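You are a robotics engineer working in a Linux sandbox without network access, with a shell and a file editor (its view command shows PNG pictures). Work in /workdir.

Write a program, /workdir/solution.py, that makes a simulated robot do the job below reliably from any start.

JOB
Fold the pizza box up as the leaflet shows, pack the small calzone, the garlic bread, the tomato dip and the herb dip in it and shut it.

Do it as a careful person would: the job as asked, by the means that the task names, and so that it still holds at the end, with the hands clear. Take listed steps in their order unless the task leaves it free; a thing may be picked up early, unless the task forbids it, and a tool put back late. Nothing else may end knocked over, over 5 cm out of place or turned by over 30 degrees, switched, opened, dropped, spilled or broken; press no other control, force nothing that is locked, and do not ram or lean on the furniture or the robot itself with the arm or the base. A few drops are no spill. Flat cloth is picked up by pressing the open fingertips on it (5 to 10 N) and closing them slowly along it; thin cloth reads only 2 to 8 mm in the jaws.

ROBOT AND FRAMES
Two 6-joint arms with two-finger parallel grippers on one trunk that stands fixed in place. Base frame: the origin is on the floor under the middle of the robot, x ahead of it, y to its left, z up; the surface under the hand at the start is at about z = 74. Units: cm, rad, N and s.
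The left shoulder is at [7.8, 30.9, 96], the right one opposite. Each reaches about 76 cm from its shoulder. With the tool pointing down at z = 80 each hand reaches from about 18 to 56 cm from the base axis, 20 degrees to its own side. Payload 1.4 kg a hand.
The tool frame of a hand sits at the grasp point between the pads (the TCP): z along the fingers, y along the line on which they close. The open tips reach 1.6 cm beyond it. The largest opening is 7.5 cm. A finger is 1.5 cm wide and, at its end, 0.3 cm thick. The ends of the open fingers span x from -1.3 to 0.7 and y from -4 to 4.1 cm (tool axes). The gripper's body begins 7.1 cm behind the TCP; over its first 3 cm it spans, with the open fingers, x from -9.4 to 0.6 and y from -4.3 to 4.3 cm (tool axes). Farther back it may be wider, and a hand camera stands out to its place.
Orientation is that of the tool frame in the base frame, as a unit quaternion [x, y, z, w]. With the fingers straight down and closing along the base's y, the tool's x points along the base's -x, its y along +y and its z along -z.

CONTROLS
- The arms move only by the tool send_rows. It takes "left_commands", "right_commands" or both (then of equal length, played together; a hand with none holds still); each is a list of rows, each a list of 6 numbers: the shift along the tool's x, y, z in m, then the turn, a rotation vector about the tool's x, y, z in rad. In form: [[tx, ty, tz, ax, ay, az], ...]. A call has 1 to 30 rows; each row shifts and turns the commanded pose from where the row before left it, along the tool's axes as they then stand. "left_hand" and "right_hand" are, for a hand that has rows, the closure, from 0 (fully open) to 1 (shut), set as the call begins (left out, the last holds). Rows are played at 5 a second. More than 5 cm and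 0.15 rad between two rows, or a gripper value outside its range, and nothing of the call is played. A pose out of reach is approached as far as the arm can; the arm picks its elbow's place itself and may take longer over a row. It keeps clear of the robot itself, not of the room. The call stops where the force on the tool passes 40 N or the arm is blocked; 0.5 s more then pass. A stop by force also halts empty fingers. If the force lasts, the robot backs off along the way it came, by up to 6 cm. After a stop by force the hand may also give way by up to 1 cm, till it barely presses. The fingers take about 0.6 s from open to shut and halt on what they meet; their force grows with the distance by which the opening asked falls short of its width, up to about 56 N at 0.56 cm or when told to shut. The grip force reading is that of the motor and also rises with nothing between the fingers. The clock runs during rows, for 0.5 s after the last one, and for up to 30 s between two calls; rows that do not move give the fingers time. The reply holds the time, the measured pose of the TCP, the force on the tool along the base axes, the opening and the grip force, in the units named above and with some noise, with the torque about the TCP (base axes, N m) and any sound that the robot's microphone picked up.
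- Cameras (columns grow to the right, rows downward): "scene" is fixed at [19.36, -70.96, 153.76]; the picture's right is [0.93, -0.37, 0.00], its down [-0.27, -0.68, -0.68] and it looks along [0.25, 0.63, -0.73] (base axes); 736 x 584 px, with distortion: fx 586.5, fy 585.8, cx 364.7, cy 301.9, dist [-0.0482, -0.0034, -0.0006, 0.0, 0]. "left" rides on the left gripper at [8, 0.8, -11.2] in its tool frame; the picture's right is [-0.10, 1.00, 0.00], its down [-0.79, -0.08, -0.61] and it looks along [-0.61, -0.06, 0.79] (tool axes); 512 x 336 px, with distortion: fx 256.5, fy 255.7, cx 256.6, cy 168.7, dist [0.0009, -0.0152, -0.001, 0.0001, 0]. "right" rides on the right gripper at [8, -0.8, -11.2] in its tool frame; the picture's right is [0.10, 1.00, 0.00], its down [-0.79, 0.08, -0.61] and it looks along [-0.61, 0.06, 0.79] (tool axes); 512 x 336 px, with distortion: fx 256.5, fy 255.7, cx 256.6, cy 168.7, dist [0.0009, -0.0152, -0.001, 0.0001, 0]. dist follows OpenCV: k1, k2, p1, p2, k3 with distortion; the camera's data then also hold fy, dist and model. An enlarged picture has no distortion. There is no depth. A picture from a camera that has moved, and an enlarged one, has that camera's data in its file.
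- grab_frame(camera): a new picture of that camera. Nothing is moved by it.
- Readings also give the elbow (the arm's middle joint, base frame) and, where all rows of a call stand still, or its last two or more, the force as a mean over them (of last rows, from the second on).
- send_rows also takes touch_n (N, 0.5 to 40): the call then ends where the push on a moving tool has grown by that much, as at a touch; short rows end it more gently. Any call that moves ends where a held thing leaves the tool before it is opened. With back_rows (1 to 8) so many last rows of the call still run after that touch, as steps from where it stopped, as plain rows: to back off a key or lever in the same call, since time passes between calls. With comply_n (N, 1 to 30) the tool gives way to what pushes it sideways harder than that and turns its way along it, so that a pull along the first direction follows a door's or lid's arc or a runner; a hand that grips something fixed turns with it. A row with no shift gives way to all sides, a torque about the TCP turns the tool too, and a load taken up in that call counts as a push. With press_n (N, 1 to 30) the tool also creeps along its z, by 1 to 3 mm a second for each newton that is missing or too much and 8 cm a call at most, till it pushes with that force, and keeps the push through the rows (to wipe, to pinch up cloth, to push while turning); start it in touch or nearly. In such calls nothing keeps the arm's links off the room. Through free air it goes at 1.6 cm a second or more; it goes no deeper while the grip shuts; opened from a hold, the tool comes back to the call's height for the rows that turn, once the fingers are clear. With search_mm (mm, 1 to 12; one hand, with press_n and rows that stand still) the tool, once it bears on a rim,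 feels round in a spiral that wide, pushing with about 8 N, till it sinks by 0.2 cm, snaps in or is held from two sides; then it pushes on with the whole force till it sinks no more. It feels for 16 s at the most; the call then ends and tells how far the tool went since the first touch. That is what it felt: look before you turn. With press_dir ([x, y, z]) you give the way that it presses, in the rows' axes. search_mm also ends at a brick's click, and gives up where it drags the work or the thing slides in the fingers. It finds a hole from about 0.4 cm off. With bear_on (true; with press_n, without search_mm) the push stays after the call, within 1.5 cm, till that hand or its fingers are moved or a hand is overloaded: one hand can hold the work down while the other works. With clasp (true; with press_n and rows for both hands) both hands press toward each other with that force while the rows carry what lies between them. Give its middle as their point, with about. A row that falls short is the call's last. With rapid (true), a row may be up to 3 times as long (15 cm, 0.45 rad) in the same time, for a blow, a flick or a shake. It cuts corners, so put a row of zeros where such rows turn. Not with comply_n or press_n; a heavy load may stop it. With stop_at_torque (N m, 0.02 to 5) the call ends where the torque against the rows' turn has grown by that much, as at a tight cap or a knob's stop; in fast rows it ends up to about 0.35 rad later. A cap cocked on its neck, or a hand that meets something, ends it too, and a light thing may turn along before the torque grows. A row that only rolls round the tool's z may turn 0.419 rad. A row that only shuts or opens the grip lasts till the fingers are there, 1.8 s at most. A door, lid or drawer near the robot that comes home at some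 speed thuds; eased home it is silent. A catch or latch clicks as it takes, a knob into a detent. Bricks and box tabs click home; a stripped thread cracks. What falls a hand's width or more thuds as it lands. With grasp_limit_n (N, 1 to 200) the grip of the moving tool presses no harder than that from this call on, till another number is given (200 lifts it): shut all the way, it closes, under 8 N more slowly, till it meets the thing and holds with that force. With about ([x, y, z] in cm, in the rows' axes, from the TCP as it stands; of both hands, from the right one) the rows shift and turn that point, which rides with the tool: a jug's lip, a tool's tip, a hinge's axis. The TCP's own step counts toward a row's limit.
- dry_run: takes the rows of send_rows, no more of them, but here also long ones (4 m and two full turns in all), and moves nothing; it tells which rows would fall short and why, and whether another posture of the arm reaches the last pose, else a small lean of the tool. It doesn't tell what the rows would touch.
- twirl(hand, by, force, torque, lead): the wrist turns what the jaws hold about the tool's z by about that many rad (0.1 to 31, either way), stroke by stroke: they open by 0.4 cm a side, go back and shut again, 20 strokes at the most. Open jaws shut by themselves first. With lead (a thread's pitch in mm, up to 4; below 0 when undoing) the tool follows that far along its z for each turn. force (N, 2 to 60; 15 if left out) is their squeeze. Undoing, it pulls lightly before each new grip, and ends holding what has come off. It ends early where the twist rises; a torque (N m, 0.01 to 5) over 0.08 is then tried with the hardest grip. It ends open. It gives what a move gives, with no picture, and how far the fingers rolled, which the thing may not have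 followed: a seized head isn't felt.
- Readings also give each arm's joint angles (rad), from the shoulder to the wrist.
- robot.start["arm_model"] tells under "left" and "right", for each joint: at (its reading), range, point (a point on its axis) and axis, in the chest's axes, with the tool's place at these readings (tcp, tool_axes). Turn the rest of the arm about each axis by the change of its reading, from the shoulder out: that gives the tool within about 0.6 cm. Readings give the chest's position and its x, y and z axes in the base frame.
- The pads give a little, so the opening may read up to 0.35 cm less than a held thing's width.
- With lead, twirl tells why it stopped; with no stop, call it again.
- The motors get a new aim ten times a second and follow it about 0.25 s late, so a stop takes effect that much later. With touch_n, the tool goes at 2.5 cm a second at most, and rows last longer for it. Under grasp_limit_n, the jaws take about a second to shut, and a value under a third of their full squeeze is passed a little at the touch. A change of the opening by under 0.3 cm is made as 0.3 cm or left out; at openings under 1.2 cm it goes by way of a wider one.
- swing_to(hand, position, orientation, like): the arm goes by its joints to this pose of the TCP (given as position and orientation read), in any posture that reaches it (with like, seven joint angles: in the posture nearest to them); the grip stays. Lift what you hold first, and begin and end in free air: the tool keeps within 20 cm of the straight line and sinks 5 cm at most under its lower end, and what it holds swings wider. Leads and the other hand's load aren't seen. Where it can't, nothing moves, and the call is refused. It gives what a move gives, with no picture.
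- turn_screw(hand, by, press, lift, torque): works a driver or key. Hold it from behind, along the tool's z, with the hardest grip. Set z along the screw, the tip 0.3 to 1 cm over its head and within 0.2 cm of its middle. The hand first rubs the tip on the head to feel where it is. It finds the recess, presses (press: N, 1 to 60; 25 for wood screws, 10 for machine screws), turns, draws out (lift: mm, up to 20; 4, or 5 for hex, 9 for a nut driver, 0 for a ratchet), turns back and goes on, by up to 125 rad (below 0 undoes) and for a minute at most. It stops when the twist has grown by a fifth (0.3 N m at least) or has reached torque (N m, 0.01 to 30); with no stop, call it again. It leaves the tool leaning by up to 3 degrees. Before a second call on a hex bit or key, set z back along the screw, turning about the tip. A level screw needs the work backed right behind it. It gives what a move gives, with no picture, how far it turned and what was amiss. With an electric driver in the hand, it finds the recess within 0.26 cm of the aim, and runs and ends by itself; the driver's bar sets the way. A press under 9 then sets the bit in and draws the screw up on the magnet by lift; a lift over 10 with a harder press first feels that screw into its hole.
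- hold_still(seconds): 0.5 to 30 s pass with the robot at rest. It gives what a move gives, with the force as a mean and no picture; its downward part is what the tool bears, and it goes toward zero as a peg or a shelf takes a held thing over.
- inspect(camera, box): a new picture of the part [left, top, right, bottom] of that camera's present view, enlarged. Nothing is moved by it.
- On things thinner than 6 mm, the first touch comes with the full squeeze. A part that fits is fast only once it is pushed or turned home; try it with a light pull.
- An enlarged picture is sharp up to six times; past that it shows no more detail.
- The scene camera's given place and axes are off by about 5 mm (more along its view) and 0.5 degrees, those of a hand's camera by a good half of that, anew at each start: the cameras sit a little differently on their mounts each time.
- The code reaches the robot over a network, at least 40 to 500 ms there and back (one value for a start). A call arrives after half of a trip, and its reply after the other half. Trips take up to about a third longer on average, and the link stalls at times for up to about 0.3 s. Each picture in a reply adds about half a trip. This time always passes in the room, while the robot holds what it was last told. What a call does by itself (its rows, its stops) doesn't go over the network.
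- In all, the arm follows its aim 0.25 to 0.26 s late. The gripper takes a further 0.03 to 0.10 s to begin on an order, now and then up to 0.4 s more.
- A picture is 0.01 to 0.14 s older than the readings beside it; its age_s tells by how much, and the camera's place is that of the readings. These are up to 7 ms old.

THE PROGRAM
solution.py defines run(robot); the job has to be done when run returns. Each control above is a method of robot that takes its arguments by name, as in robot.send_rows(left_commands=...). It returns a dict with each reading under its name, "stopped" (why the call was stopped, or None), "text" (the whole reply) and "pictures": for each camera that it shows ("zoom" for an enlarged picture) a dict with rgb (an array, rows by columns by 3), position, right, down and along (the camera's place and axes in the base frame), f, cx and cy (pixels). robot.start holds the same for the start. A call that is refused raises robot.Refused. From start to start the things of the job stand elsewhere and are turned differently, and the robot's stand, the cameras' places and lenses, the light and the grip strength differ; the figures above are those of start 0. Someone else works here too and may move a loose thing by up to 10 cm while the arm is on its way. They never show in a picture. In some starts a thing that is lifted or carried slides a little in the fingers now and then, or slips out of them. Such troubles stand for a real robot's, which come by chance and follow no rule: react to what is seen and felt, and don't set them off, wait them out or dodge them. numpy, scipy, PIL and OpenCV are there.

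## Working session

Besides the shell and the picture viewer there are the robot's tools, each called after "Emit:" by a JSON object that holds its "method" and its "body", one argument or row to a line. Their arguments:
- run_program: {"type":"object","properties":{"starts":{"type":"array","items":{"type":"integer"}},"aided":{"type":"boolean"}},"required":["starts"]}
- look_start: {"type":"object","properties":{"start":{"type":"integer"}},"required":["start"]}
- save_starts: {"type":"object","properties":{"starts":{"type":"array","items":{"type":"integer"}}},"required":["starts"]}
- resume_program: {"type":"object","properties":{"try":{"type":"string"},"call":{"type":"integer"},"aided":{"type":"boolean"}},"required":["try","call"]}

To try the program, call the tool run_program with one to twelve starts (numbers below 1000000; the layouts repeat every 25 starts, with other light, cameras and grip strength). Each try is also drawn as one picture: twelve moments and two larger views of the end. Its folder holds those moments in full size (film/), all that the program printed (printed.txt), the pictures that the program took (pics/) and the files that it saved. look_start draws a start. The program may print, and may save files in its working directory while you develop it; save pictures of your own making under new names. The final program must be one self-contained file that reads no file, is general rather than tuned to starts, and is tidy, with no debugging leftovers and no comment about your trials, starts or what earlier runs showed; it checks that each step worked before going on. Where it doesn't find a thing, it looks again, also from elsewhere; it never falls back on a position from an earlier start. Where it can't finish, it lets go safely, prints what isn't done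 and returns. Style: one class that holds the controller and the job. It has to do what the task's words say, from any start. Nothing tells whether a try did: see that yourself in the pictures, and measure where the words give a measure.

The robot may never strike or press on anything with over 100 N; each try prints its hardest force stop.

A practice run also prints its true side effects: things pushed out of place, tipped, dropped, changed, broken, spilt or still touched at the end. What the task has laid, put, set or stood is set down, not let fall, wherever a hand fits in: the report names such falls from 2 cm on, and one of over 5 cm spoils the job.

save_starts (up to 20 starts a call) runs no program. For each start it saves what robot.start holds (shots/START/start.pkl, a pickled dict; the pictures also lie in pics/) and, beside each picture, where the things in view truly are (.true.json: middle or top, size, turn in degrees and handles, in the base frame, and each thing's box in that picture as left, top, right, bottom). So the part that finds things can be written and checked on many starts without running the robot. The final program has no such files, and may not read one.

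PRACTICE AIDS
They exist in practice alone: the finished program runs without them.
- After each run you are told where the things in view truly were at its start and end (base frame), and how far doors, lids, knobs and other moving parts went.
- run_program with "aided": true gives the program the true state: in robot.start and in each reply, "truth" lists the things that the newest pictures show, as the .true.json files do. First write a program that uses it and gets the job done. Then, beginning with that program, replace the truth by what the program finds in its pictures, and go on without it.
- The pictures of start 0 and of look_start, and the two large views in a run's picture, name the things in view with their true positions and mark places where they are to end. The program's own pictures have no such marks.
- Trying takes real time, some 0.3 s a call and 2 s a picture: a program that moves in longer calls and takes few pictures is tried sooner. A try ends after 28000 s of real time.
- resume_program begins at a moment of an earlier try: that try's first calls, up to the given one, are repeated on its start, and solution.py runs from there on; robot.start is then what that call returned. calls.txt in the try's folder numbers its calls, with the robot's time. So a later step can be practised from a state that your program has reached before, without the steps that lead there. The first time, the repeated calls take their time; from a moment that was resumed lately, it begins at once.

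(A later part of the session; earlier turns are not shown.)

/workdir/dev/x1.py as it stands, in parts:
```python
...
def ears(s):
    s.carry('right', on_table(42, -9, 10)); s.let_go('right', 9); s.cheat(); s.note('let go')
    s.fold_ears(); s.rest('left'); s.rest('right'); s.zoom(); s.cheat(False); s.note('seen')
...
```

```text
truly, at the start (base frame, cm): pizza box middle [53.2, 2.6, 74.1], turned 24.0 degrees; small calzone middle [68.3, 44.4, 76.5], turned 142.0 degrees; pizza box inside top [53.1, 2.8, 74.3], turned 24.0 degrees; garlic bread middle [57.9, 52.5, 76.2], turned 142.0 degrees; tomato dip middle [53.0, -25.7, 75.5], turned 99.0 degrees; herb dip middle [65.2, -33.5, 75.5], turned -94.0 degrees; pizza box lid flap middle [38.5, 35.9, 74.1], turned to 0.0 degrees (shut 90.0, open 0.0); pizza box left lid wing middle [32.9, 21.1, 74.1], turned to 0.0 degrees (shut 90.0, open 0.0); pizza box lid middle [43.2, 25.3, 74.1], turned to 0.0 degrees (shut 90.0, open 0.0); pizza box right lid wing middle [53.3, 30.1, 74.1], turned to 0.0 degrees (shut 90.0, open 0.0); pizza box left front ear middle [47.3, -13.9, 74.1], turned to -0.0 degrees (shut 90.0, open 0.0)
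truly, at the end (base frame, cm): pizza box middle [40.2, -5.1, 74.2], turned 0.0 degrees; small calzone middle [68.3, 44.4, 76.5], turned 142.0 degrees; pizza box inside top [40.2, -4.9, 74.3], turned 0.0 degrees; garlic bread middle [57.9, 52.5, 76.2], turned 142.0 degrees; tomato dip middle [53.3, -49.1, 75.5], turned 81.0 degrees; herb dip middle [65.2, -33.5, 75.5], turned -94.0 degrees; pizza box lid flap middle [40.1, 31.3, 74.2], turned to 0.0 degrees (shut 90.0, open 0.0); pizza box inner wall middle [40.3, -23.1, 75.9], turned to 0.4 degrees (shut 90.0, open 0.0); pizza box left front ear middle [28.5, -17.9, 75.4], turned to -9.4 degrees (shut 90.0, open 0.0); pizza box left lid wing middle [29.0, 19.9, 74.2], turned to 0.3 degrees (shut 90.0, open 0.0); pizza box wall top middle [40.3, -20.4, 75.3], turned to -0.5 degrees (shut 90.0, open 0.0); pizza box front wall middle [40.3, -17.7, 74.7], turned to 12.4 degrees (shut 90.0, open 0.0); pizza box lid middle [40.1, 19.6, 74.1], turned to 0.0 degrees (shut 90.0, open 0.0); pizza box right front ear middle [51.9, -17.8, 75.7], turned to -3.6 degrees (shut 90.0, open 0.0); pizza box left back ear middle [28.7, 7.4, 75.8], turned to -0.0 degrees (shut 90.0, open 0.0); pizza box left side middle [28.7, -5.1, 75.8], turned to 42.1 degrees (shut 90.0, open 0.0)
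truly, parts that move: pizza box lid flap turns from 90 (shut) to 0 (open) degrees: 0 at the start, 0 to 0 on the way, 0 at the end; pizza box left lid wing turns from 90 (shut) to 0 (open) degrees: 0 at the start, 0 to 0.3 on the way, 0.3 at the end; pizza box lid turns from 90 (shut) to 0 (open) degrees: 0 at the start, -2.6 to 3 on the way, 0 at the end; pizza box right lid wing turns from 90 (shut) to 0 (open) degrees: 0 at the start, 0 to 1.4 on the way, 1.4 at the end; pizza box left front ear turns from 90 (shut) to 0 (open) degrees: -0 at the start, -29.6 to 0.1 on the way, -9.4 at the end; pizza box left back ear turns from 90 (shut) to 0 (open) degrees: 0 at the start, 0 to 0 on the way, -0 at the end; pizza box back wall turns from 90 (shut) to 0 (open) degrees: -0 at the start, -3.9 to 6.9 on the way, 0 at the end; pizza box right back ear turns from 90 (shut) to 0 (open) degrees: 0 at the start, 0 to 1.3 on the way, 1.3 at the end
Could not raise the sides and fold the front ears in: the left hand cannot get at its work.
Could not raise the sides and fold the front ears in: the left hand cannot get at its work.
Could not raise the sides and fold the front ears in: the left hand cannot get at its work.

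start 43: the program ran to its end; ended at 1356 s after 1240 calls; force stops 2, the hardest at 85 N; side effects: none; picture: runs/069_start43/film.png
truly, at the start (base frame, cm): pizza box middle [37.8, -19.1, 74.1], turned -7.0 degrees; small calzone middle [34.1, 45.1, 76.5], turned -73.0 degrees; pizza box inside top [37.8, -18.9, 74.3], turned -7.0 degrees; garlic bread middle [37.9, 32.5, 76.2], turned -73.0 degrees; tomato dip middle [29.8, -48.2, 75.5], turned 164.0 degrees; herb dip middle [53.4, -49.8, 75.5], turned -127.0 degrees; pizza box front wall middle [36.2, -31.6, 74.1], turned to -0.0 degrees (shut 90.0, open 0.0); pizza box wall top middle [35.8, -34.4, 74.1], turned to -0.0 degrees (shut 90.0, open 0.0); pizza box left front ear middle [24.2, -30.2, 74.1], turned to -0.0 degrees (shut 90.0, open 0.0); pizza box inner wall middle [35.5, -37.1, 74.1], turned to 0.0 degrees (shut 90.0, open 0.0); serving board middle [35.8, 39.3, 74.5], turned -163.0 degrees; pizza box left side middle [25.8, -17.6, 74.1], turned to 0.0 degrees (shut 90.0, open 0.0); pizza box right front ear middle [48.2, -33.3, 74.1], turned to -0.0 degrees (shut 90.0, open 0.0); pizza box right side middle [49.8, -20.6, 74.1], turned to 0.0 degrees (shut 90.0, open 0.0); pizza box back wall middle [39.4, -6.6, 74.1], turned to -0.0 degrees (shut 90.0, open 0.0); pizza box left back ear middle [27.4, -5.1, 74.1], turned to 0.0 degrees (shut 90.0, open 0.0)
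truly, at the end (base frame, cm): pizza box middle [40.1, -13.4, 74.1], turned 21.0 degrees; small calzone middle [34.1, 45.1, 76.5], turned -73.0 degrees; pizza box inside top [40.0, -13.3, 74.3], turned 21.0 degrees; garlic bread middle [37.9, 32.5, 76.2], turned -73.0 degrees; tomato dip middle [29.8, -48.2, 75.5], turned 164.0 degrees; herb dip middle [53.4, -49.8, 75.5], turned -127.0 degrees; serving board middle [35.8, 39.3, 74.5], turned -163.0 degrees; pizza box left front ear middle [37.3, -25.3, 76.8], turned to 85.1 degrees (shut 90.0, open 0.0); pizza box inner wall middle [44.0, -23.5, 79.9], turned to 73.0 degrees (shut 90.0, open 0.0); pizza box wall top middle [44.8, -25.5, 78.6], turned to 26.7 degrees (shut 90.0, open 0.0); pizza box lid flap middle [27.0, 20.5, 74.2], turned to 0.0 degrees (shut 90.0, open 0.0); pizza box left side middle [31.0, -17.0, 76.6], turned to 86.2 degrees (shut 90.0, open 0.0); pizza box front wall middle [44.3, -24.2, 76.2], turned to 56.1 degrees (shut 90.0, open 0.0); pizza box right front ear middle [50.2, -20.3, 76.8], turned to 85.3 degrees (shut 90.0, open 0.0); pizza box right lid wing middle [41.5, 13.9, 74.2], turned to 1.1 degrees (shut 90.0, open 0.0); pizza box lid middle [31.2, 9.6, 74.2], turned to -0.5 degrees (shut 90.0, open 0.0)
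truly, parts that move: pizza box front wall turns from 90 (shut) to 0 (open) degrees: -0 at the start, -0 to 98.1 on the way, 56.1 at the end; pizza box wall top turns from 90 (shut) to 0 (open) degrees: -0 at the start, -1.6 to 76.6 on the way, 26.7 at the end; pizza box left front ear turns from 90 (shut) to 0 (open) degrees: -0 at the start, -33.2 to 147.4 on the way, 85.1 at the end; pizza box inner wall turns from 90 (shut) to 0 (open) degrees: 0 at the start, -1.5 to 124.4 on the way, 73 at the end; pizza box left side turns from 90 (shut) to 0 (open) degrees: 0 at the start, 0 to 143.8 on the way, 86.2 at the end; pizza box right front ear turns from 90 (shut) to 0 (open) degrees: -0 at the start, -32.3 to 141.4 on the way, 85.3 at the end; pizza box right side turns from 90 (shut) to 0 (open) degrees: 0 at the start, 0 to 144.5 on the way, 86.4 at the end; pizza box back wall turns from 90 (shut) to 0 (open) degrees: -0 at the start, -1.5 to 15.3 on the way, 0.4 at the end
Could not fold the back ears in: a move is out of reach.
Could not roll the front wall: a move was stopped.
Could not roll the front wall: the tabs do not click into their slots.
Could not roll the front wall: the tabs do not click into their slots.

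start 45: the program ran to its end; ended at 762 s after 622 calls; force stops 0; side effects: none; picture: runs/069_start45/film.png
truly, at the start (base frame, cm): pizza box middle [48.6, -20.6, 74.1], turned 8.0 degrees; small calzone middle [39.4, 33.0, 76.5], turned 18.0 degrees; pizza box inside top [48.6, -20.4, 74.3], turned 8.0 degrees; garlic bread middle [52.0, 36.9, 76.2], turned 18.0 degrees; tomato dip middle [37.7, -55.9, 75.5], turned -65.0 degrees; herb dip middle [31.4, -40.0, 75.5], turned 156.0 degrees; serving board middle [45.1, 34.7, 74.5], turned -72.0 degrees; pizza box left front ear middle [38.4, -34.9, 74.1], turned to -0.0 degrees (shut 90.0, open 0.0); pizza box left side middle [36.6, -22.3, 74.1], turned to 0.0 degrees (shut 90.0, open 0.0); pizza box front wall middle [50.3, -33.1, 74.1], turned to -0.0 degrees (shut 90.0, open 0.0); pizza box wall top middle [50.7, -35.9, 74.1], turned to -0.0 degrees (shut 90.0, open 0.0); pizza box left back ear middle [34.9, -9.8, 74.1], turned to 0.0 degrees (shut 90.0, open 0.0); pizza box inner wall middle [51.1, -38.6, 74.1], turned to 0.0 degrees (shut 90.0, open 0.0); pizza box lid flap middle [43.6, 15.4, 74.1], turned to 0.0 degrees (shut 90.0, open 0.0); pizza box back wall middle [46.9, -8.1, 74.1], turned to -0.0 degrees (shut 90.0, open 0.0); pizza box right front ear middle [62.3, -31.6, 74.1], turned to -0.0 degrees (shut 90.0, open 0.0)
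truly, at the end (base frame, cm): pizza box middle [41.7, -10.8, 74.1], turned 28.0 degrees; small calzone middle [39.4, 33.1, 76.5], turned 18.0 degrees; pizza box inside top [41.6, -10.7, 74.3], turned 28.0 degrees; garlic bread middle [52.0, 37.0, 76.2], turned 18.0 degrees; tomato dip middle [37.7, -55.9, 75.5], turned -65.0 degrees; herb dip middle [46.3, -50.3, 75.5], turned 155.0 degrees; pizza box left front ear middle [40.5, -23.5, 76.8], turned to 75.3 degrees (shut 90.0, open 0.0); serving board middle [45.1, 34.8, 74.5], turned -72.0 degrees; pizza box lid flap middle [24.4, 21.2, 74.2], turned to 0.0 degrees (shut 90.0, open 0.0); pizza box left side middle [33.0, -15.5, 76.6], turned to 85.0 degrees (shut 90.0, open 0.0); pizza box inner wall middle [50.2, -26.6, 75.8], turned to 0.5 degrees (shut 90.0, open 0.0); pizza box wall top middle [49.0, -24.3, 75.2], turned to 0.4 degrees (shut 90.0, open 0.0); pizza box right lid wing middle [39.5, 16.5, 74.2], turned to 1.3 degrees (shut 90.0, open 0.0); pizza box front wall middle [47.7, -21.9, 74.7], turned to 11.8 degrees (shut 90.0, open 0.0); pizza box lid middle [29.9, 10.9, 74.1], turned to -0.0 degrees (shut 90.0, open 0.0); pizza box right front ear middle [52.8, -16.7, 76.8], turned to 77.1 degrees (shut 90.0, open 0.0)
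truly, parts that move: pizza box left front ear turns from 90 (shut) to 0 (open) degrees: -0 at the start, -33.8 to 135.3 on the way, 75.3 at the end; pizza box left side turns from 90 (shut) to 0 (open) degrees: 0 at the start, 0 to 143.1 on the way, 85 at the end; pizza box front wall turns from 90 (shut) to 0 (open) degrees: -0 at the start, -0 to 83 on the way, 11.8 at the end; pizza box wall top turns from 90 (shut) to 0 (open) degrees: -0 at the start, -1.7 to 9.3 on the way, 0.4 at the end; pizza box left back ear turns from 90 (shut) to 0 (open) degrees: 0 at the start, -16.3 to 1.3 on the way, -5 at the end; pizza box inner wall turns from 90 (shut) to 0 (open) degrees: 0 at the start, -1.3 to 8.1 on the way, 0.5 at the end; pizza box lid flap turns from 90 (shut) to 0 (open) degrees: 0 at the start, 0 to 0 on the way, 0 at the end; pizza box back wall turns from 90 (shut) to 0 (open) degrees: -0 at the start, -1.5 to 8.1 on the way, 0 at the end
Could not fold the back ears in: a move is out of reach.
Could not fold the back ears in: a move is out of reach.
Could not fold the back ears in: a move is out of reach.

start 46: the program ran to its end; ended at 1572 s after 1207 calls; force stops 0; side effects: none; picture: runs/069_start46/film.png
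truly, at the start (base frame, cm): pizza box middle [39.2, 6.5, 74.1], turned 5.0 degrees; small calzone middle [74.6, 44.2, 76.5], turned -169.0 degrees; pizza box inside top [39.2, 6.6, 74.3], turned 5.0 degrees; garlic bread middle [61.6, 41.9, 76.2], turned -169.0 degrees; tomato dip middle [32.3, -22.7, 75.5], turned -67.0 degrees; herb dip middle [45.4, -30.6, 75.5], turned 39.0 degrees; pizza box left front ear middle [28.3, -7.3, 74.1], turned to -0.0 degrees (shut 90.0, open 0.0); pizza box left side middle [27.2, 5.4, 74.1], turned to 0.0 degrees (shut 90.0, open 0.0); pizza box front wall middle [40.4, -6.1, 74.1], turned to -0.0 degrees (shut 90.0, open 0.0); pizza box wall top middle [40.6, -8.9, 74.1], turned to -0.0 degrees (shut 90.0, open 0.0); pizza box inner wall middle [40.9, -11.6, 74.1], turned to 0.0 degrees (shut 90.0, open 0.0); pizza box left back ear middle [26.1, 17.9, 74.1], turned to 0.0 degrees (shut 90.0, open 0.0); pizza box lid flap middle [36.0, 42.7, 74.1], turned to 0.0 degrees (shut 90.0, open 0.0); pizza box right front ear middle [52.4, -5.2, 74.1], turned to -0.0 degrees (shut 90.0, open 0.0); pizza box back wall middle [38.1, 19.0, 74.1], turned to -0.0 degrees (shut 90.0, open 0.0); pizza box right side middle [51.3, 7.5, 74.1], turned to 0.0 degrees (shut 90.0, open 0.0)
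truly, at the end (base frame, cm): pizza box middle [40.6, -10.8, 74.1], turned 11.0 degrees; small calzone middle [78.2, 44.2, 76.5], turned -147.0 degrees; pizza box inside top [40.5, -10.6, 74.3], turned 11.0 degrees; garlic bread middle [44.3, -6.9, 75.5], turned 100.0 degrees; herb dip middle [45.9, -49.2, 75.5], turned 40.0 degrees; pizza box lid flap middle [34.2, 22.0, 83.8], turned to 56.2 degrees (shut 90.0, open 0.0); pizza box left front ear middle [35.8, -21.7, 76.6], turned to 89.6 degrees (shut 90.0, open 0.0); pizza box wall top middle [42.4, -20.4, 79.1], turned to 89.8 degrees (shut 90.0, open 0.0); pizza box front wall middle [42.5, -20.8, 76.6], turned to 89.4 degrees (shut 90.0, open 0.0); pizza box inner wall middle [42.4, -20.1, 76.6], turned to 89.4 degrees (shut 90.0, open 0.0); pizza box left side middle [31.1, -12.6, 76.6], turned to 89.3 degrees (shut 90.0, open 0.0); pizza box left lid wing middle [27.0, 10.7, 80.1], turned to 89.5 degrees (shut 90.0, open 0.0); pizza box lid middle [36.0, 12.8, 78.2], turned to 16.3 degrees (shut 90.0, open 0.0); pizza box right lid wing middle [45.1, 14.2, 80.1], turned to 89.6 degrees (shut 90.0, open 0.0); pizza box right side middle [50.1, -8.9, 76.6], turned to 89.4 degrees (shut 90.0, open 0.0); pizza box left back ear middle [31.9, -2.3, 76.6], turned to 87.5 degrees (shut 90.0, open 0.0)
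truly, parts that move: pizza box left front ear turns from 90 (shut) to 0 (open) degrees: -0 at the start, -33.2 to 137.5 on the way, 89.6 at the end; pizza box left side turns from 90 (shut) to 0 (open) degrees: 0 at the start, 0 to 143 on the way, 89.3 at the end; pizza box front wall turns from 90 (shut) to 0 (open) degrees: -0 at the start, -0 to 93.2 on the way, 89.4 at the end; pizza box wall top turns from 90 (shut) to 0 (open) degrees: -0 at the start, -1.4 to 98.4 on the way, 89.8 at the end; pizza box inner wall turns from 90 (shut) to 0 (open) degrees: 0 at the start, -1.5 to 107.2 on the way, 89.4 at the end; pizza box left back ear turns from 90 (shut) to 0 (open) degrees: 0 at the start, -16.1 to 151 on the way, 87.5 at the end; pizza box lid flap turns from 90 (shut) to 0 (open) degrees: 0 at the start, -22.4 to 109.3 on the way, 56.2 at the end; pizza box right front ear turns from 90 (shut) to 0 (open) degrees: -0 at the start, -32.9 to 148.6 on the way, 89.6 at the end
Could not pack the calzone: no hand can get at the calzone.
Could not pack the calzone: no hand can get at the calzone.
Could not pack the calzone: no hand can get at the calzone.

start 48: the program ran to its end; ended at 1937 s after 1602 calls; force stops 0; side effects: none; picture: runs/069_start48/film.png
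truly, at the start (base frame, cm): pizza box middle [46.5, -8.4, 74.1], turned -9.0 degrees; small calzone middle [43.9, 45.9, 76.5], turned 7.0 degrees; pizza box inside top [46.5, -8.3, 74.3], turned -9.0 degrees; garlic bread middle [56.9, 47.5, 76.2], turned 8.0 degrees; tomato dip middle [30.7, -28.0, 75.5], turned 68.0 degrees; herb dip middle [41.7, -36.7, 75.5], turned 138.0 degrees; pizza box left side middle [34.6, -6.5, 74.1], turned to 0.0 degrees (shut 90.0, open 0.0); pizza box left front ear middle [32.5, -19.0, 74.1], turned to -0.0 degrees (shut 90.0, open 0.0); pizza box front wall middle [44.5, -20.9, 74.1], turned to -0.0 degrees (shut 90.0, open 0.0); pizza box wall top middle [44.0, -23.6, 74.1], turned to -0.0 degrees (shut 90.0, open 0.0); pizza box left back ear middle [36.6, 5.9, 74.1], turned to 0.0 degrees (shut 90.0, open 0.0); pizza box inner wall middle [43.6, -26.3, 74.1], turned to 0.0 degrees (shut 90.0, open 0.0); pizza box left lid wing middle [39.6, 18.1, 74.1], turned to 0.0 degrees (shut 90.0, open 0.0); pizza box back wall middle [48.6, 4.0, 74.1], turned to -0.0 degrees (shut 90.0, open 0.0); pizza box right side middle [58.5, -10.4, 74.1], turned to 0.0 degrees (shut 90.0, open 0.0); pizza box lid middle [50.5, 16.0, 74.1], turned to 0.0 degrees (shut 90.0, open 0.0)
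truly, at the end (base frame, cm): pizza box middle [40.9, -11.9, 74.1], turned 9.0 degrees; pizza box left front ear middle [35.8, -22.7, 76.6], turned to 89.6 degrees (shut 90.0, open 0.0); pizza box wall top middle [42.4, -21.6, 79.1], turned to 85.7 degrees (shut 90.0, open 0.0); pizza box front wall middle [42.5, -22.0, 76.6], turned to 89.4 degrees (shut 90.0, open 0.0); pizza box inner wall middle [42.4, -21.3, 76.7], turned to 93.5 degrees (shut 90.0, open 0.0); pizza box lid flap middle [42.3, -20.8, 76.4], turned to 85.3 degrees (shut 90.0, open 0.0); serving board middle [49.9, 46.5, 74.5], turned -82.0 degrees; pizza box left side middle [31.3, -13.4, 76.6], turned to 89.6 degrees (shut 90.0, open 0.0); pizza box left lid wing middle [31.7, -12.9, 76.8], turned to 88.8 degrees (shut 90.0, open 0.0); pizza box lid middle [40.7, -11.2, 78.7], turned to 94.4 degrees (shut 90.0, open 0.0); pizza box right side middle [50.4, -10.4, 76.6], turned to 89.6 degrees (shut 90.0, open 0.0); pizza box left back ear middle [32.5, -3.3, 76.6], turned to 89.5 degrees (shut 90.0, open 0.0); pizza box back wall middle [39.2, -1.8, 76.6], turned to 87.5 degrees (shut 90.0, open 0.0)
truly, parts that move: pizza box left side turns from 90 (shut) to 0 (open) degrees: 0 at the start, 0 to 143.7 on the way, 89.6 at the end; pizza box left front ear turns from 90 (shut) to 0 (open) degrees: -0 at the start, -32.8 to 147.5 on the way, 89.6 at the end; pizza box front wall turns from 90 (shut) to 0 (open) degrees: -0 at the start, -0 to 96.3 on the way, 89.4 at the end; pizza box wall top turns from 90 (shut) to 0 (open) degrees: -0 at the start, -1.4 to 89.6 on the way, 85.7 at the end; pizza box left back ear turns from 90 (shut) to 0 (open) degrees: 0 at the start, -17.8 to 148.7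 on the way, 89.5 at the end; pizza box inner wall turns from 90 (shut) to 0 (open) degrees: 0 at the start, -1.5 to 109.7 on the way, 93.5 at the end; pizza box left lid wing turns from 90 (shut) to 0 (open) degrees: 0 at the start, 0 to 149.9 on the way, 88.8 at the end; pizza box back wall turns from 90 (shut) to 0 (open) degrees: -0 at the start, -2 to 90.5 on the way, 87.5 at the end

start 49: the program ran to its end; ended at 1766 s after 1554 calls; force stops 0; side effects: none; picture: runs/069_start49/film.png
truly, at the start (base frame, cm): pizza box middle [43.3, 0.0, 74.1], turned 9.0 degrees; small calzone middle [69.2, 46.7, 76.5], turned -163.0 degrees; pizza box inside top [43.2, 0.1, 74.3], turned 9.0 degrees; garlic bread middle [56.6, 42.9, 76.2], turned -163.0 degrees; tomato dip middle [52.4, -36.5, 75.5], turned -138.0 degrees; herb dip middle [27.2, -24.6, 75.5], turned 47.0 degrees; pizza box left front ear middle [33.4, -14.6, 74.1], turned to -0.0 degrees (shut 90.0, open 0.0); pizza box left side middle [31.3, -2.0, 74.1], turned to 0.0 degrees (shut 90.0, open 0.0); pizza box lid middle [39.2, 24.4, 74.1], turned to 0.0 degrees (shut 90.0, open 0.0); pizza box back wall middle [41.2, 12.4, 74.1], turned to -0.0 degrees (shut 90.0, open 0.0); pizza box left lid wing middle [28.2, 22.9, 74.1], turned to 0.0 degrees (shut 90.0, open 0.0); pizza box left back ear middle [29.3, 10.4, 74.1], turned to 0.0 degrees (shut 90.0, open 0.0); pizza box front wall middle [45.3, -12.5, 74.1], turned to -0.0 degrees (shut 90.0, open 0.0); pizza box wall top middle [45.8, -15.2, 74.1], turned to -0.0 degrees (shut 90.0, open 0.0); pizza box inner wall middle [46.2, -17.9, 74.1], turned to 0.0 degrees (shut 90.0, open 0.0); pizza box right lid wing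 middle [50.2, 26.5, 74.1], turned to 0.0 degrees (shut 90.0, open 0.0)
truly, at the end (base frame, cm): pizza box middle [41.3, -10.6, 74.1], turned 8.0 degrees; pizza box left front ear middle [36.1, -21.3, 76.6], turned to 89.6 degrees (shut 90.0, open 0.0); pizza box wall top middle [42.7, -20.4, 79.1], turned to 88.2 degrees (shut 90.0, open 0.0); pizza box front wall middle [42.8, -20.7, 76.6], turned to 89.4 degrees (shut 90.0, open 0.0); pizza box inner wall middle [42.7, -20.0, 76.7], turned to 91.0 degrees (shut 90.0, open 0.0); pizza box lid flap middle [42.6, -19.6, 76.4], turned to 85.6 degrees (shut 90.0, open 0.0); pizza box left side middle [31.7, -12.0, 76.6], turned to 89.5 degrees (shut 90.0, open 0.0); pizza box left lid wing middle [32.1, -11.5, 76.8], turned to 88.9 degrees (shut 90.0, open 0.0); pizza box lid middle [41.2, -10.0, 78.7], turned to 94.1 degrees (shut 90.0, open 0.0); pizza box right lid wing middle [50.4, -8.9, 76.8], turned to 89.4 degrees (shut 90.0, open 0.0); pizza box right side middle [50.9, -9.2, 76.6], turned to 89.5 degrees (shut 90.0, open 0.0); serving board middle [63.5, 45.0, 74.5], turned 107.0 degrees; pizza box back wall middle [39.8, -0.5, 76.6], turned to 87.8 degrees (shut 90.0, open 0.0)
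truly, parts that move: pizza box left front ear turns from 90 (shut) to 0 (open) degrees: -0 at the start, -31.5 to 138.7 on the way, 89.6 at the end; pizza box left side turns from 90 (shut) to 0 (open) degrees: 0 at the start, 0 to 143.4 on the way, 89.5 at the end; pizza box lid turns from 90 (shut) to 0 (open) degrees: 0 at the start, -1.4 to 94.1 on the way, 94.1 at the end; pizza box back wall turns from 90 (shut) to 0 (open) degrees: -0 at the start, -2.6 to 90.7 on the way, 87.8 at the end; pizza box left lid wing turns from 90 (shut) to 0 (open) degrees: 0 at the start, -0.4 to 150.1 on the way, 88.9 at the end; pizza box left back ear turns from 90 (shut) to 0 (open) degrees: 0 at the start, -16.9 to 148.9 on the way, 89.9 at the end; pizza box front wall turns from 90 (shut) to 0 (open) degrees: -0 at the start, -0 to 93.5 on the way, 89.4 at the end; pizza box wall top turns from 90 (shut) to 0 (open) degrees: -0 at the start, -1.4 to 98.3 on the way, 88.2 at the end
Could not pack the calzone: the calzone cannot be taken.
```

```bash
cd /workdir
ls runs/069_start33; for s in 28 33 34 35 37 40; do echo "### $s"; sed -n '/== herb/,$p' runs/069_start$s/log.txt | cut -c1-170 | head -15; done
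```

```text
calls.txt
film
film.png
log.txt
marks.pkl
pics
pics.pkl
printed.txt
sent.pkl
solution.py
views.pkl
### 28
== herb: call 1243, 1992 s, real 3061
look 1271 0.66 [40.1 -14.3 9.3] ba=4 li=17(16) fl=54(57)
 swung 1279 r [0. -9.8 2.6] e [-0.1 -0.1 -0.2] F [2 0 5] w0.87 li=40 ba=88
 over 1294 r [0.1 -8.8 4.3] e [-0. 0.2 0.1] F [-3 0 1] w3.98 li=51 ba=91 lbe=100 rbe=100
look 1301 0.68 [40.2 -14.3 9.1] li=50(50) fl=58(58) lbe=92(99)
 cradle 1314 r [0.1 -6.3 11.4] e [0.1 -0.1 -0.2] F [0 -2 1] w4.90 li=67 fl=86
 cradle 1317 r [0. -6.4 10.9] e [0. -0.9 -0.5] F [0 -3 2] w3.82 lbe=95 fl=103 rbe=96
 cradle 1320 r [0.1 -7. 8.7] e [0.1 -0.8 -0.7] F [0 -3 1] w3.82 li=76 lbe=91
 cradle 1323 r [0. -7.3 6.6] e [0. -0.7 -0.8] F [0 -3 0] w3.82 li=83
look 1353 0.79 [40.2 -14.4 8.7] li=91(94) fl=54(86)
== shut: call 1355, 2160 s, real 3335
### 33
== herb: call 1328, 1778 s, real 2831
look 1333 0.66 [42.5 -11.5 13.3] lfe=98(90) rfe=98(90)
look 1352 0.71 [42.6 -11.4 13.3] ba=5 li=17(17) fl=53(56) lfe=97(90) rfe=98(90)
 swung 1360 r [-0.1 -10.1 2.6] e [-0. -0.2 -0.1] F [1 0 3] w0.88 li=42 ba=87
 over 1375 r [-0.1 -8.8 4.2] e [-0. 0.2 -0. ] F [-2 0 1] w3.98 lbe=101 li=50 ba=91 rbe=101
look 1382 0.16 [41.6 -13.3 8.9] ERR [1.3 0.8 11.3] ba=90(79) li=73(58) fl=-8(91)
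look 1385 0.60 [40.3 -14. -2. ] li=50(56) fl=70(65)
 cradle 1392 r [0. -5.2 11.4] e [0. 0.8 -0.2] F [2 0 1] w4.69 fl=74 li=72
 cradle 1395 r [0. -5.2 11.2] e [0. 0.4 -0.2] F [2 -1 0] w3.81 lbe=89 fl=80 rbe=89
 cradle 1398 r [-0. -5.7 9.1] e [-0. 0.5 -0.4] F [0 0 2] w3.81 li=79
 cradle 1401 r [-0.1 -6. 7.8] e [-0.1 0.7 0.4] F [0 -1 4] w3.67 fl=84
look 1431 0.87 [40.4 -12.2 -2.2] li=72(71) fl=-17(-14) lbe=96(89)
FAIL 1433 shut:2173 RuntimeError: the lid does not stay shut
 end li=65
look 1455 0.82 [40.4 -12. -2.2] ba=82(83) li=66(65) fl=-10(-14) lbe=96(89)
### 34
== herb: call 1401, 1817 s, real 2910
look 1431 0.71 [40.8 -12.5 12.8] ba=0 li=29(26) fl=55(57) rfe=97(90)
 swung 1439 r [-0.6 -11.3 2.1] e [-0.5 -1.5 -0.6] F [1 -6 5] w0.90 lbe=98 ba=32 li=81 rbe=105
 over 1454 r [-0.5 -11.8 3.7] e [-0.4 -2.8 -0.5] F [-3 -10 3] w4.06 lbe=114 ba=37 rbe=109
look 1461 0.21 [41.4 -13.7 12.4] ERR [-1.9 8.4 0. ] ba=92(22) li=6(53) fl=-5(57)
look 1464 0.33 [42. -16.3 12.5] ERR [-1.3 5.7 0.1] ba=91(22) li=-17(53) fl=55(57)
look 1467 0.38 [42.6 -19.1 12.4] ERR [-0.7 3. 0.1] ba=91(22) li=89(53) fl=-25(57) lw=73(86)
FAIL 1467 shut:2152 look:1231 RuntimeError: the box does not look as it should
 end
look 1489 0.18 [41.8 -13.8 12. ] ERR [-1.6 8.7 -0.3] ba=46(13) li=58(37) fl=56(57)
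look 1492 0.28 [41.8 -15.2 11.6] ERR [-1.5 7.2 -0.8] ba=115(13) li=63(36) fl=-11(57) lw=75(86)
look 1495 0.75 [43.3 -22.2 12.4] ba=13(13) li=37(36) fl=60(57)
look 1517 0.71 [43.5 -22.1 12.1] ba=12 li=36(36) fl=59(57)
 swung 1523 r [-0.3 -11.9 2.6] e [-0.2 -1.8 -0.1] F [0 -5 3] w0.90 lbe=101 ba=36 li=78 rbe=101
 over 1538 r [0.3 -12.9 3.4] e [0.4 -3.9 -0.9] F [-2 -10 4] w4.06 lbe=93 rbe=88
### 35
== herb: call 1297, 1576 s, real 2584
look 1302 0.71 [39.8 -11.8 10.2] lfe=96(90) rfe=97(90)
look 1325 0.73 [39.8 -11.9 10.1] ba=6 li=17(18) fl=58(57) rfe=97(90)
 swung 1333 r [0.1 -9.6 2.7] e [-0. 0.2 -0. ] F [2 0 7] w0.87 ba=85 li=44
 over 1348 r [0. -8.8 4.2] e [-0. 0.2 -0. ] F [-1 0 1] w3.99 ba=90 li=62
look 1355 0.78 [39.9 -11.9 10.3] li=63(63) fl=44(52) lfe=97(90)
 cradle 1368 r [0. -6. 11.7] e [0. 0.3 -0.1] F [2 -1 1] w5.10 fl=66 li=70
 cradle 1371 r [0. -6.4 10.7] e [0. -0.9 -0.8] F [0 -2 2] w3.81 ba=86 fl=78 li=77
 cradle 1374 r [-0. -7. 8.9] e [-0. -0.8 -0.5] F [0 -3 5] w3.81 li=82
 cradle 1377 r [0.2 -7.1 7.6] e [0.2 -0.5 0.2] F [0 -4 6] w3.78 fl=89
look 1407 0.64 [38.9 -7.7 9.9] li=-20(48) fl=119(64) lfe=97(90) rfe=96(90)
FAIL 1409 shut:2173 RuntimeError: the lid does not stay shut
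 end
look 1431 0.76 [38.8 -7.7 10. ] ba=47(48) li=48(48) fl=59(63) lfe=97(90)
look 1436 0.71 [38.9 -7.8 9.9] lfe=97(90)
### 37
== herb: call 1276, 1685 s, real 2665
look 1304 0.75 [39.9 -11.8 3.7] ba=9 li=19(18) fl=57(56)
 swung 1312 r [0. -10. 2.6] e [0.1 -0. -0.1] F [1 1 4] w0.88 li=44 ba=84
 over 1327 r [-0.1 -8.8 4.2] e [-0.1 0.3 -0. ] F [-2 0 0] w3.98 li=62 ba=91
look 1334 0.74 [38.5 -13.7 -5.1] li=42(42) fl=47(51)
 cradle 1347 r [-0.2 -5.6 11.5] e [-0.2 0.6 -0.2] F [2 0 1] w5.08 fl=68 li=72 ba=85
 cradle 1350 r [-0.2 -5.4 11.2] e [-0.2 0.1 -0.2] F [2 0 1] w3.78 fl=76 lbe=89 rbe=89
 cradle 1353 r [-0.3 -6. 8.9] e [-0.3 0.2 -0.5] F [0 0 1] w3.78 li=79
 cradle 1356 r [-0.4 -6.5 7.5] e [-0.4 0.2 0. ] F [0 -2 5] w3.77
look 1386 0.75 [38.5 -12.2 -6.4] li=82(82) fl=-15(-15) lfe=97(90) lbe=97(90) rbe=96(90)
FAIL 1388 shut:2173 RuntimeError: the lid does not stay shut
 end li=65 ba=83
look 1410 0.71 [38.5 -12.2 -6.4] ba=81(83) li=67(65) fl=-15(-15) lfe=97(90)
look 1415 0.75 [38.6 -12.1 -6.3] lfe=98(90)
FAIL 1415 shut:2151 swing_lid_over:2120 hold_front:1598 handle_way:1335 best:956 RuntimeError: the right hand cannot get at its work
### 40
== herb: call 1301, 1683 s, real 2681
look 1306 0.74 [39.9 -12.2 9.4] rfe=96(90)
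look 1319 0.72 [39.9 -12.1 9.3] ba=-1 li=23(23) fl=56(58)
 swung 1327 r [-0.1 -11.3 2.4] e [-0.1 -1.4 -0.4] F [0 -3 12] w0.90 li=81 ba=32 rbe=113
 over 1342 r [0. -10.1 4.3] e [0. -1. 0.1] F [-1 -3 0] w4.03 li=102 lw=93 rw=98 lbe=172 ba=46 rbe=171
look 1349 0.60 [40.5 -14.6 9.5] ba=86(41) li=58(105) fl=116(58) lbe=96(172) lw=81(97) rbe=94(171) rw=90(98)
 cradle 1362 r [0. -5.2 11.5] e [0. 0.3 0. ] F [0 -3 1] w3.58 fl=88 li=115 ba=32
 cradle 1365 r [0. -5.3 11.5] e [0. 0.3 0.1] F [0 -2 0] w3.86
 cradle 1368 r [-0.1 -6. 9.4] e [-0.1 0.2 -0.1] F [0 -2 3] w3.87 li=120
 cradle 1371 r [-0.2 -6.4 7.2] e [-0.2 0.2 -0.2] F [-1 -1 2] w3.87 fl=97
look 1401 0.71 [40.4 -14.8 10.4] li=-20(82) fl=107(63)
FAIL 1403 shut:2173 RuntimeError: the lid does not stay shut
 end lbe=104 ba=23 rbe=104
look 1425 0.77 [40.5 -14.7 10.4] ba=21(20) li=71(72) fl=67(62) rbe=95(104)
look 1447 0.80 [40.6 -14.8 10.3] ba=19 li=73(72) fl=62(62) lw=82(89)
```

```bash
cd /workdir
for s in 34 40 28 33 35 37 48 49; do echo "### $s"; sed -n '/== press_wall_top/,/== fold_wings/p' runs/069_start$s/log.txt | grep 'swept\|be=\| up ' | sed 's/\[[^]]*\]//; s/F \[[^]]*\]//' | cut -c1-100 | head -7; done
```

```text
### 34
 swept 821 l  e [-0.2 0.2 -0.6]  w0.00 lbe=155
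look 828 0.64  lbe=93(93) rfe=97(90)
 swept 846 l  e [-0.3 0.3 -0.3]  w0.00 rbe=153
look 853 0.74  rbe=88(88)
 up 883 l  e [0.1 1.2 -1.3]  w0.22 fl=-17 li=67
### 40
 swept 763 l  e [-0.1 -0. -0.1]  w0.00 lbe=161
look 770 0.73  lbe=96(96) rfe=96(90)
 swept 799 l  e [-0.1 -0.1 -0.2]  w0.00 rbe=157
look 806 0.73  rfe=98(90) rbe=95(94)
 up 840 l  e [0.2 0.8 -1.1]  w0.21 fl=-18 li=62
### 28
 swept 798 l  e [0.1 -0.1 -0.1]  w0.00 lbe=152
look 805 0.73  lbe=90(91)
 swept 819 l  e [0.1 -0.3 0.1]  w0.00 rbe=159
look 826 0.74  rbe=95(95)
 up 858 l  e [0.1 1. -0.1]  w0.20 li=42 fl=-16
### 33
 swept 853 l  e [0.2 0. -0. ]  w0.00 lbe=161
look 860 0.75  lbe=97(97) rfe=96(90)
 swept 876 l  e [0. 0.1 0.1]  w0.00 rbe=157
look 883 0.79  rfe=98(90) rbe=93(94)
 up 923 l  e [-0. 0.8 0.1]  w0.20 fl=-16 li=43
### 35
 swept 814 l  e [0.1 -0. -0.2]  w0.00 lbe=152
look 821 0.68  lbe=89(90) rfe=97(90)
 swept 839 l  e [-0.1 0. -0. ]  w0.00 rbe=154
look 846 0.65  rfe=97(90) rbe=90(90)
 up 880 l  e [0.1 1.1 -0.1]  w0.21 fl=-17 li=45
### 37
 swept 716 l  e [-0.1 0.1 0.1]  w0.00 lbe=162
look 723 0.76  lbe=97(97) rfe=96(90)
 swept 741 l  e [0. -0.1 0.1]  w0.00 rbe=156
look 748 0.82  rfe=97(90) rbe=95(94)
 up 780 l  e [0.2 1.2 -0.5]  w0.22 fl=-16 li=47
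### 48
 swept 1011 l  e [-0. -0. -0.1]  w0.00 lbe=149
look 1018 0.77  lbe=87(89)
 swept 1032 l  e [0.1 -0. -0. ]  w0.00 rbe=158
look 1039 0.82  rbe=95(94)
 up 1077 l  e [-0.1 0.9 -0.1]  w0.22 li=42 fl=-17
### 49
 swept 855 l  e [-0. -0. 0.1]  w0.00 lbe=149
look 862 0.76  lbe=88(89) rfe=97(90)
 swept 876 l  e [0.1 -0. -0.1]  w0.00 rbe=158
look 883 0.78  rfe=98(90) rbe=94(94)
 up 917 l  e [0.2 1.2 -0.2]  w0.22 li=50 fl=-18
```

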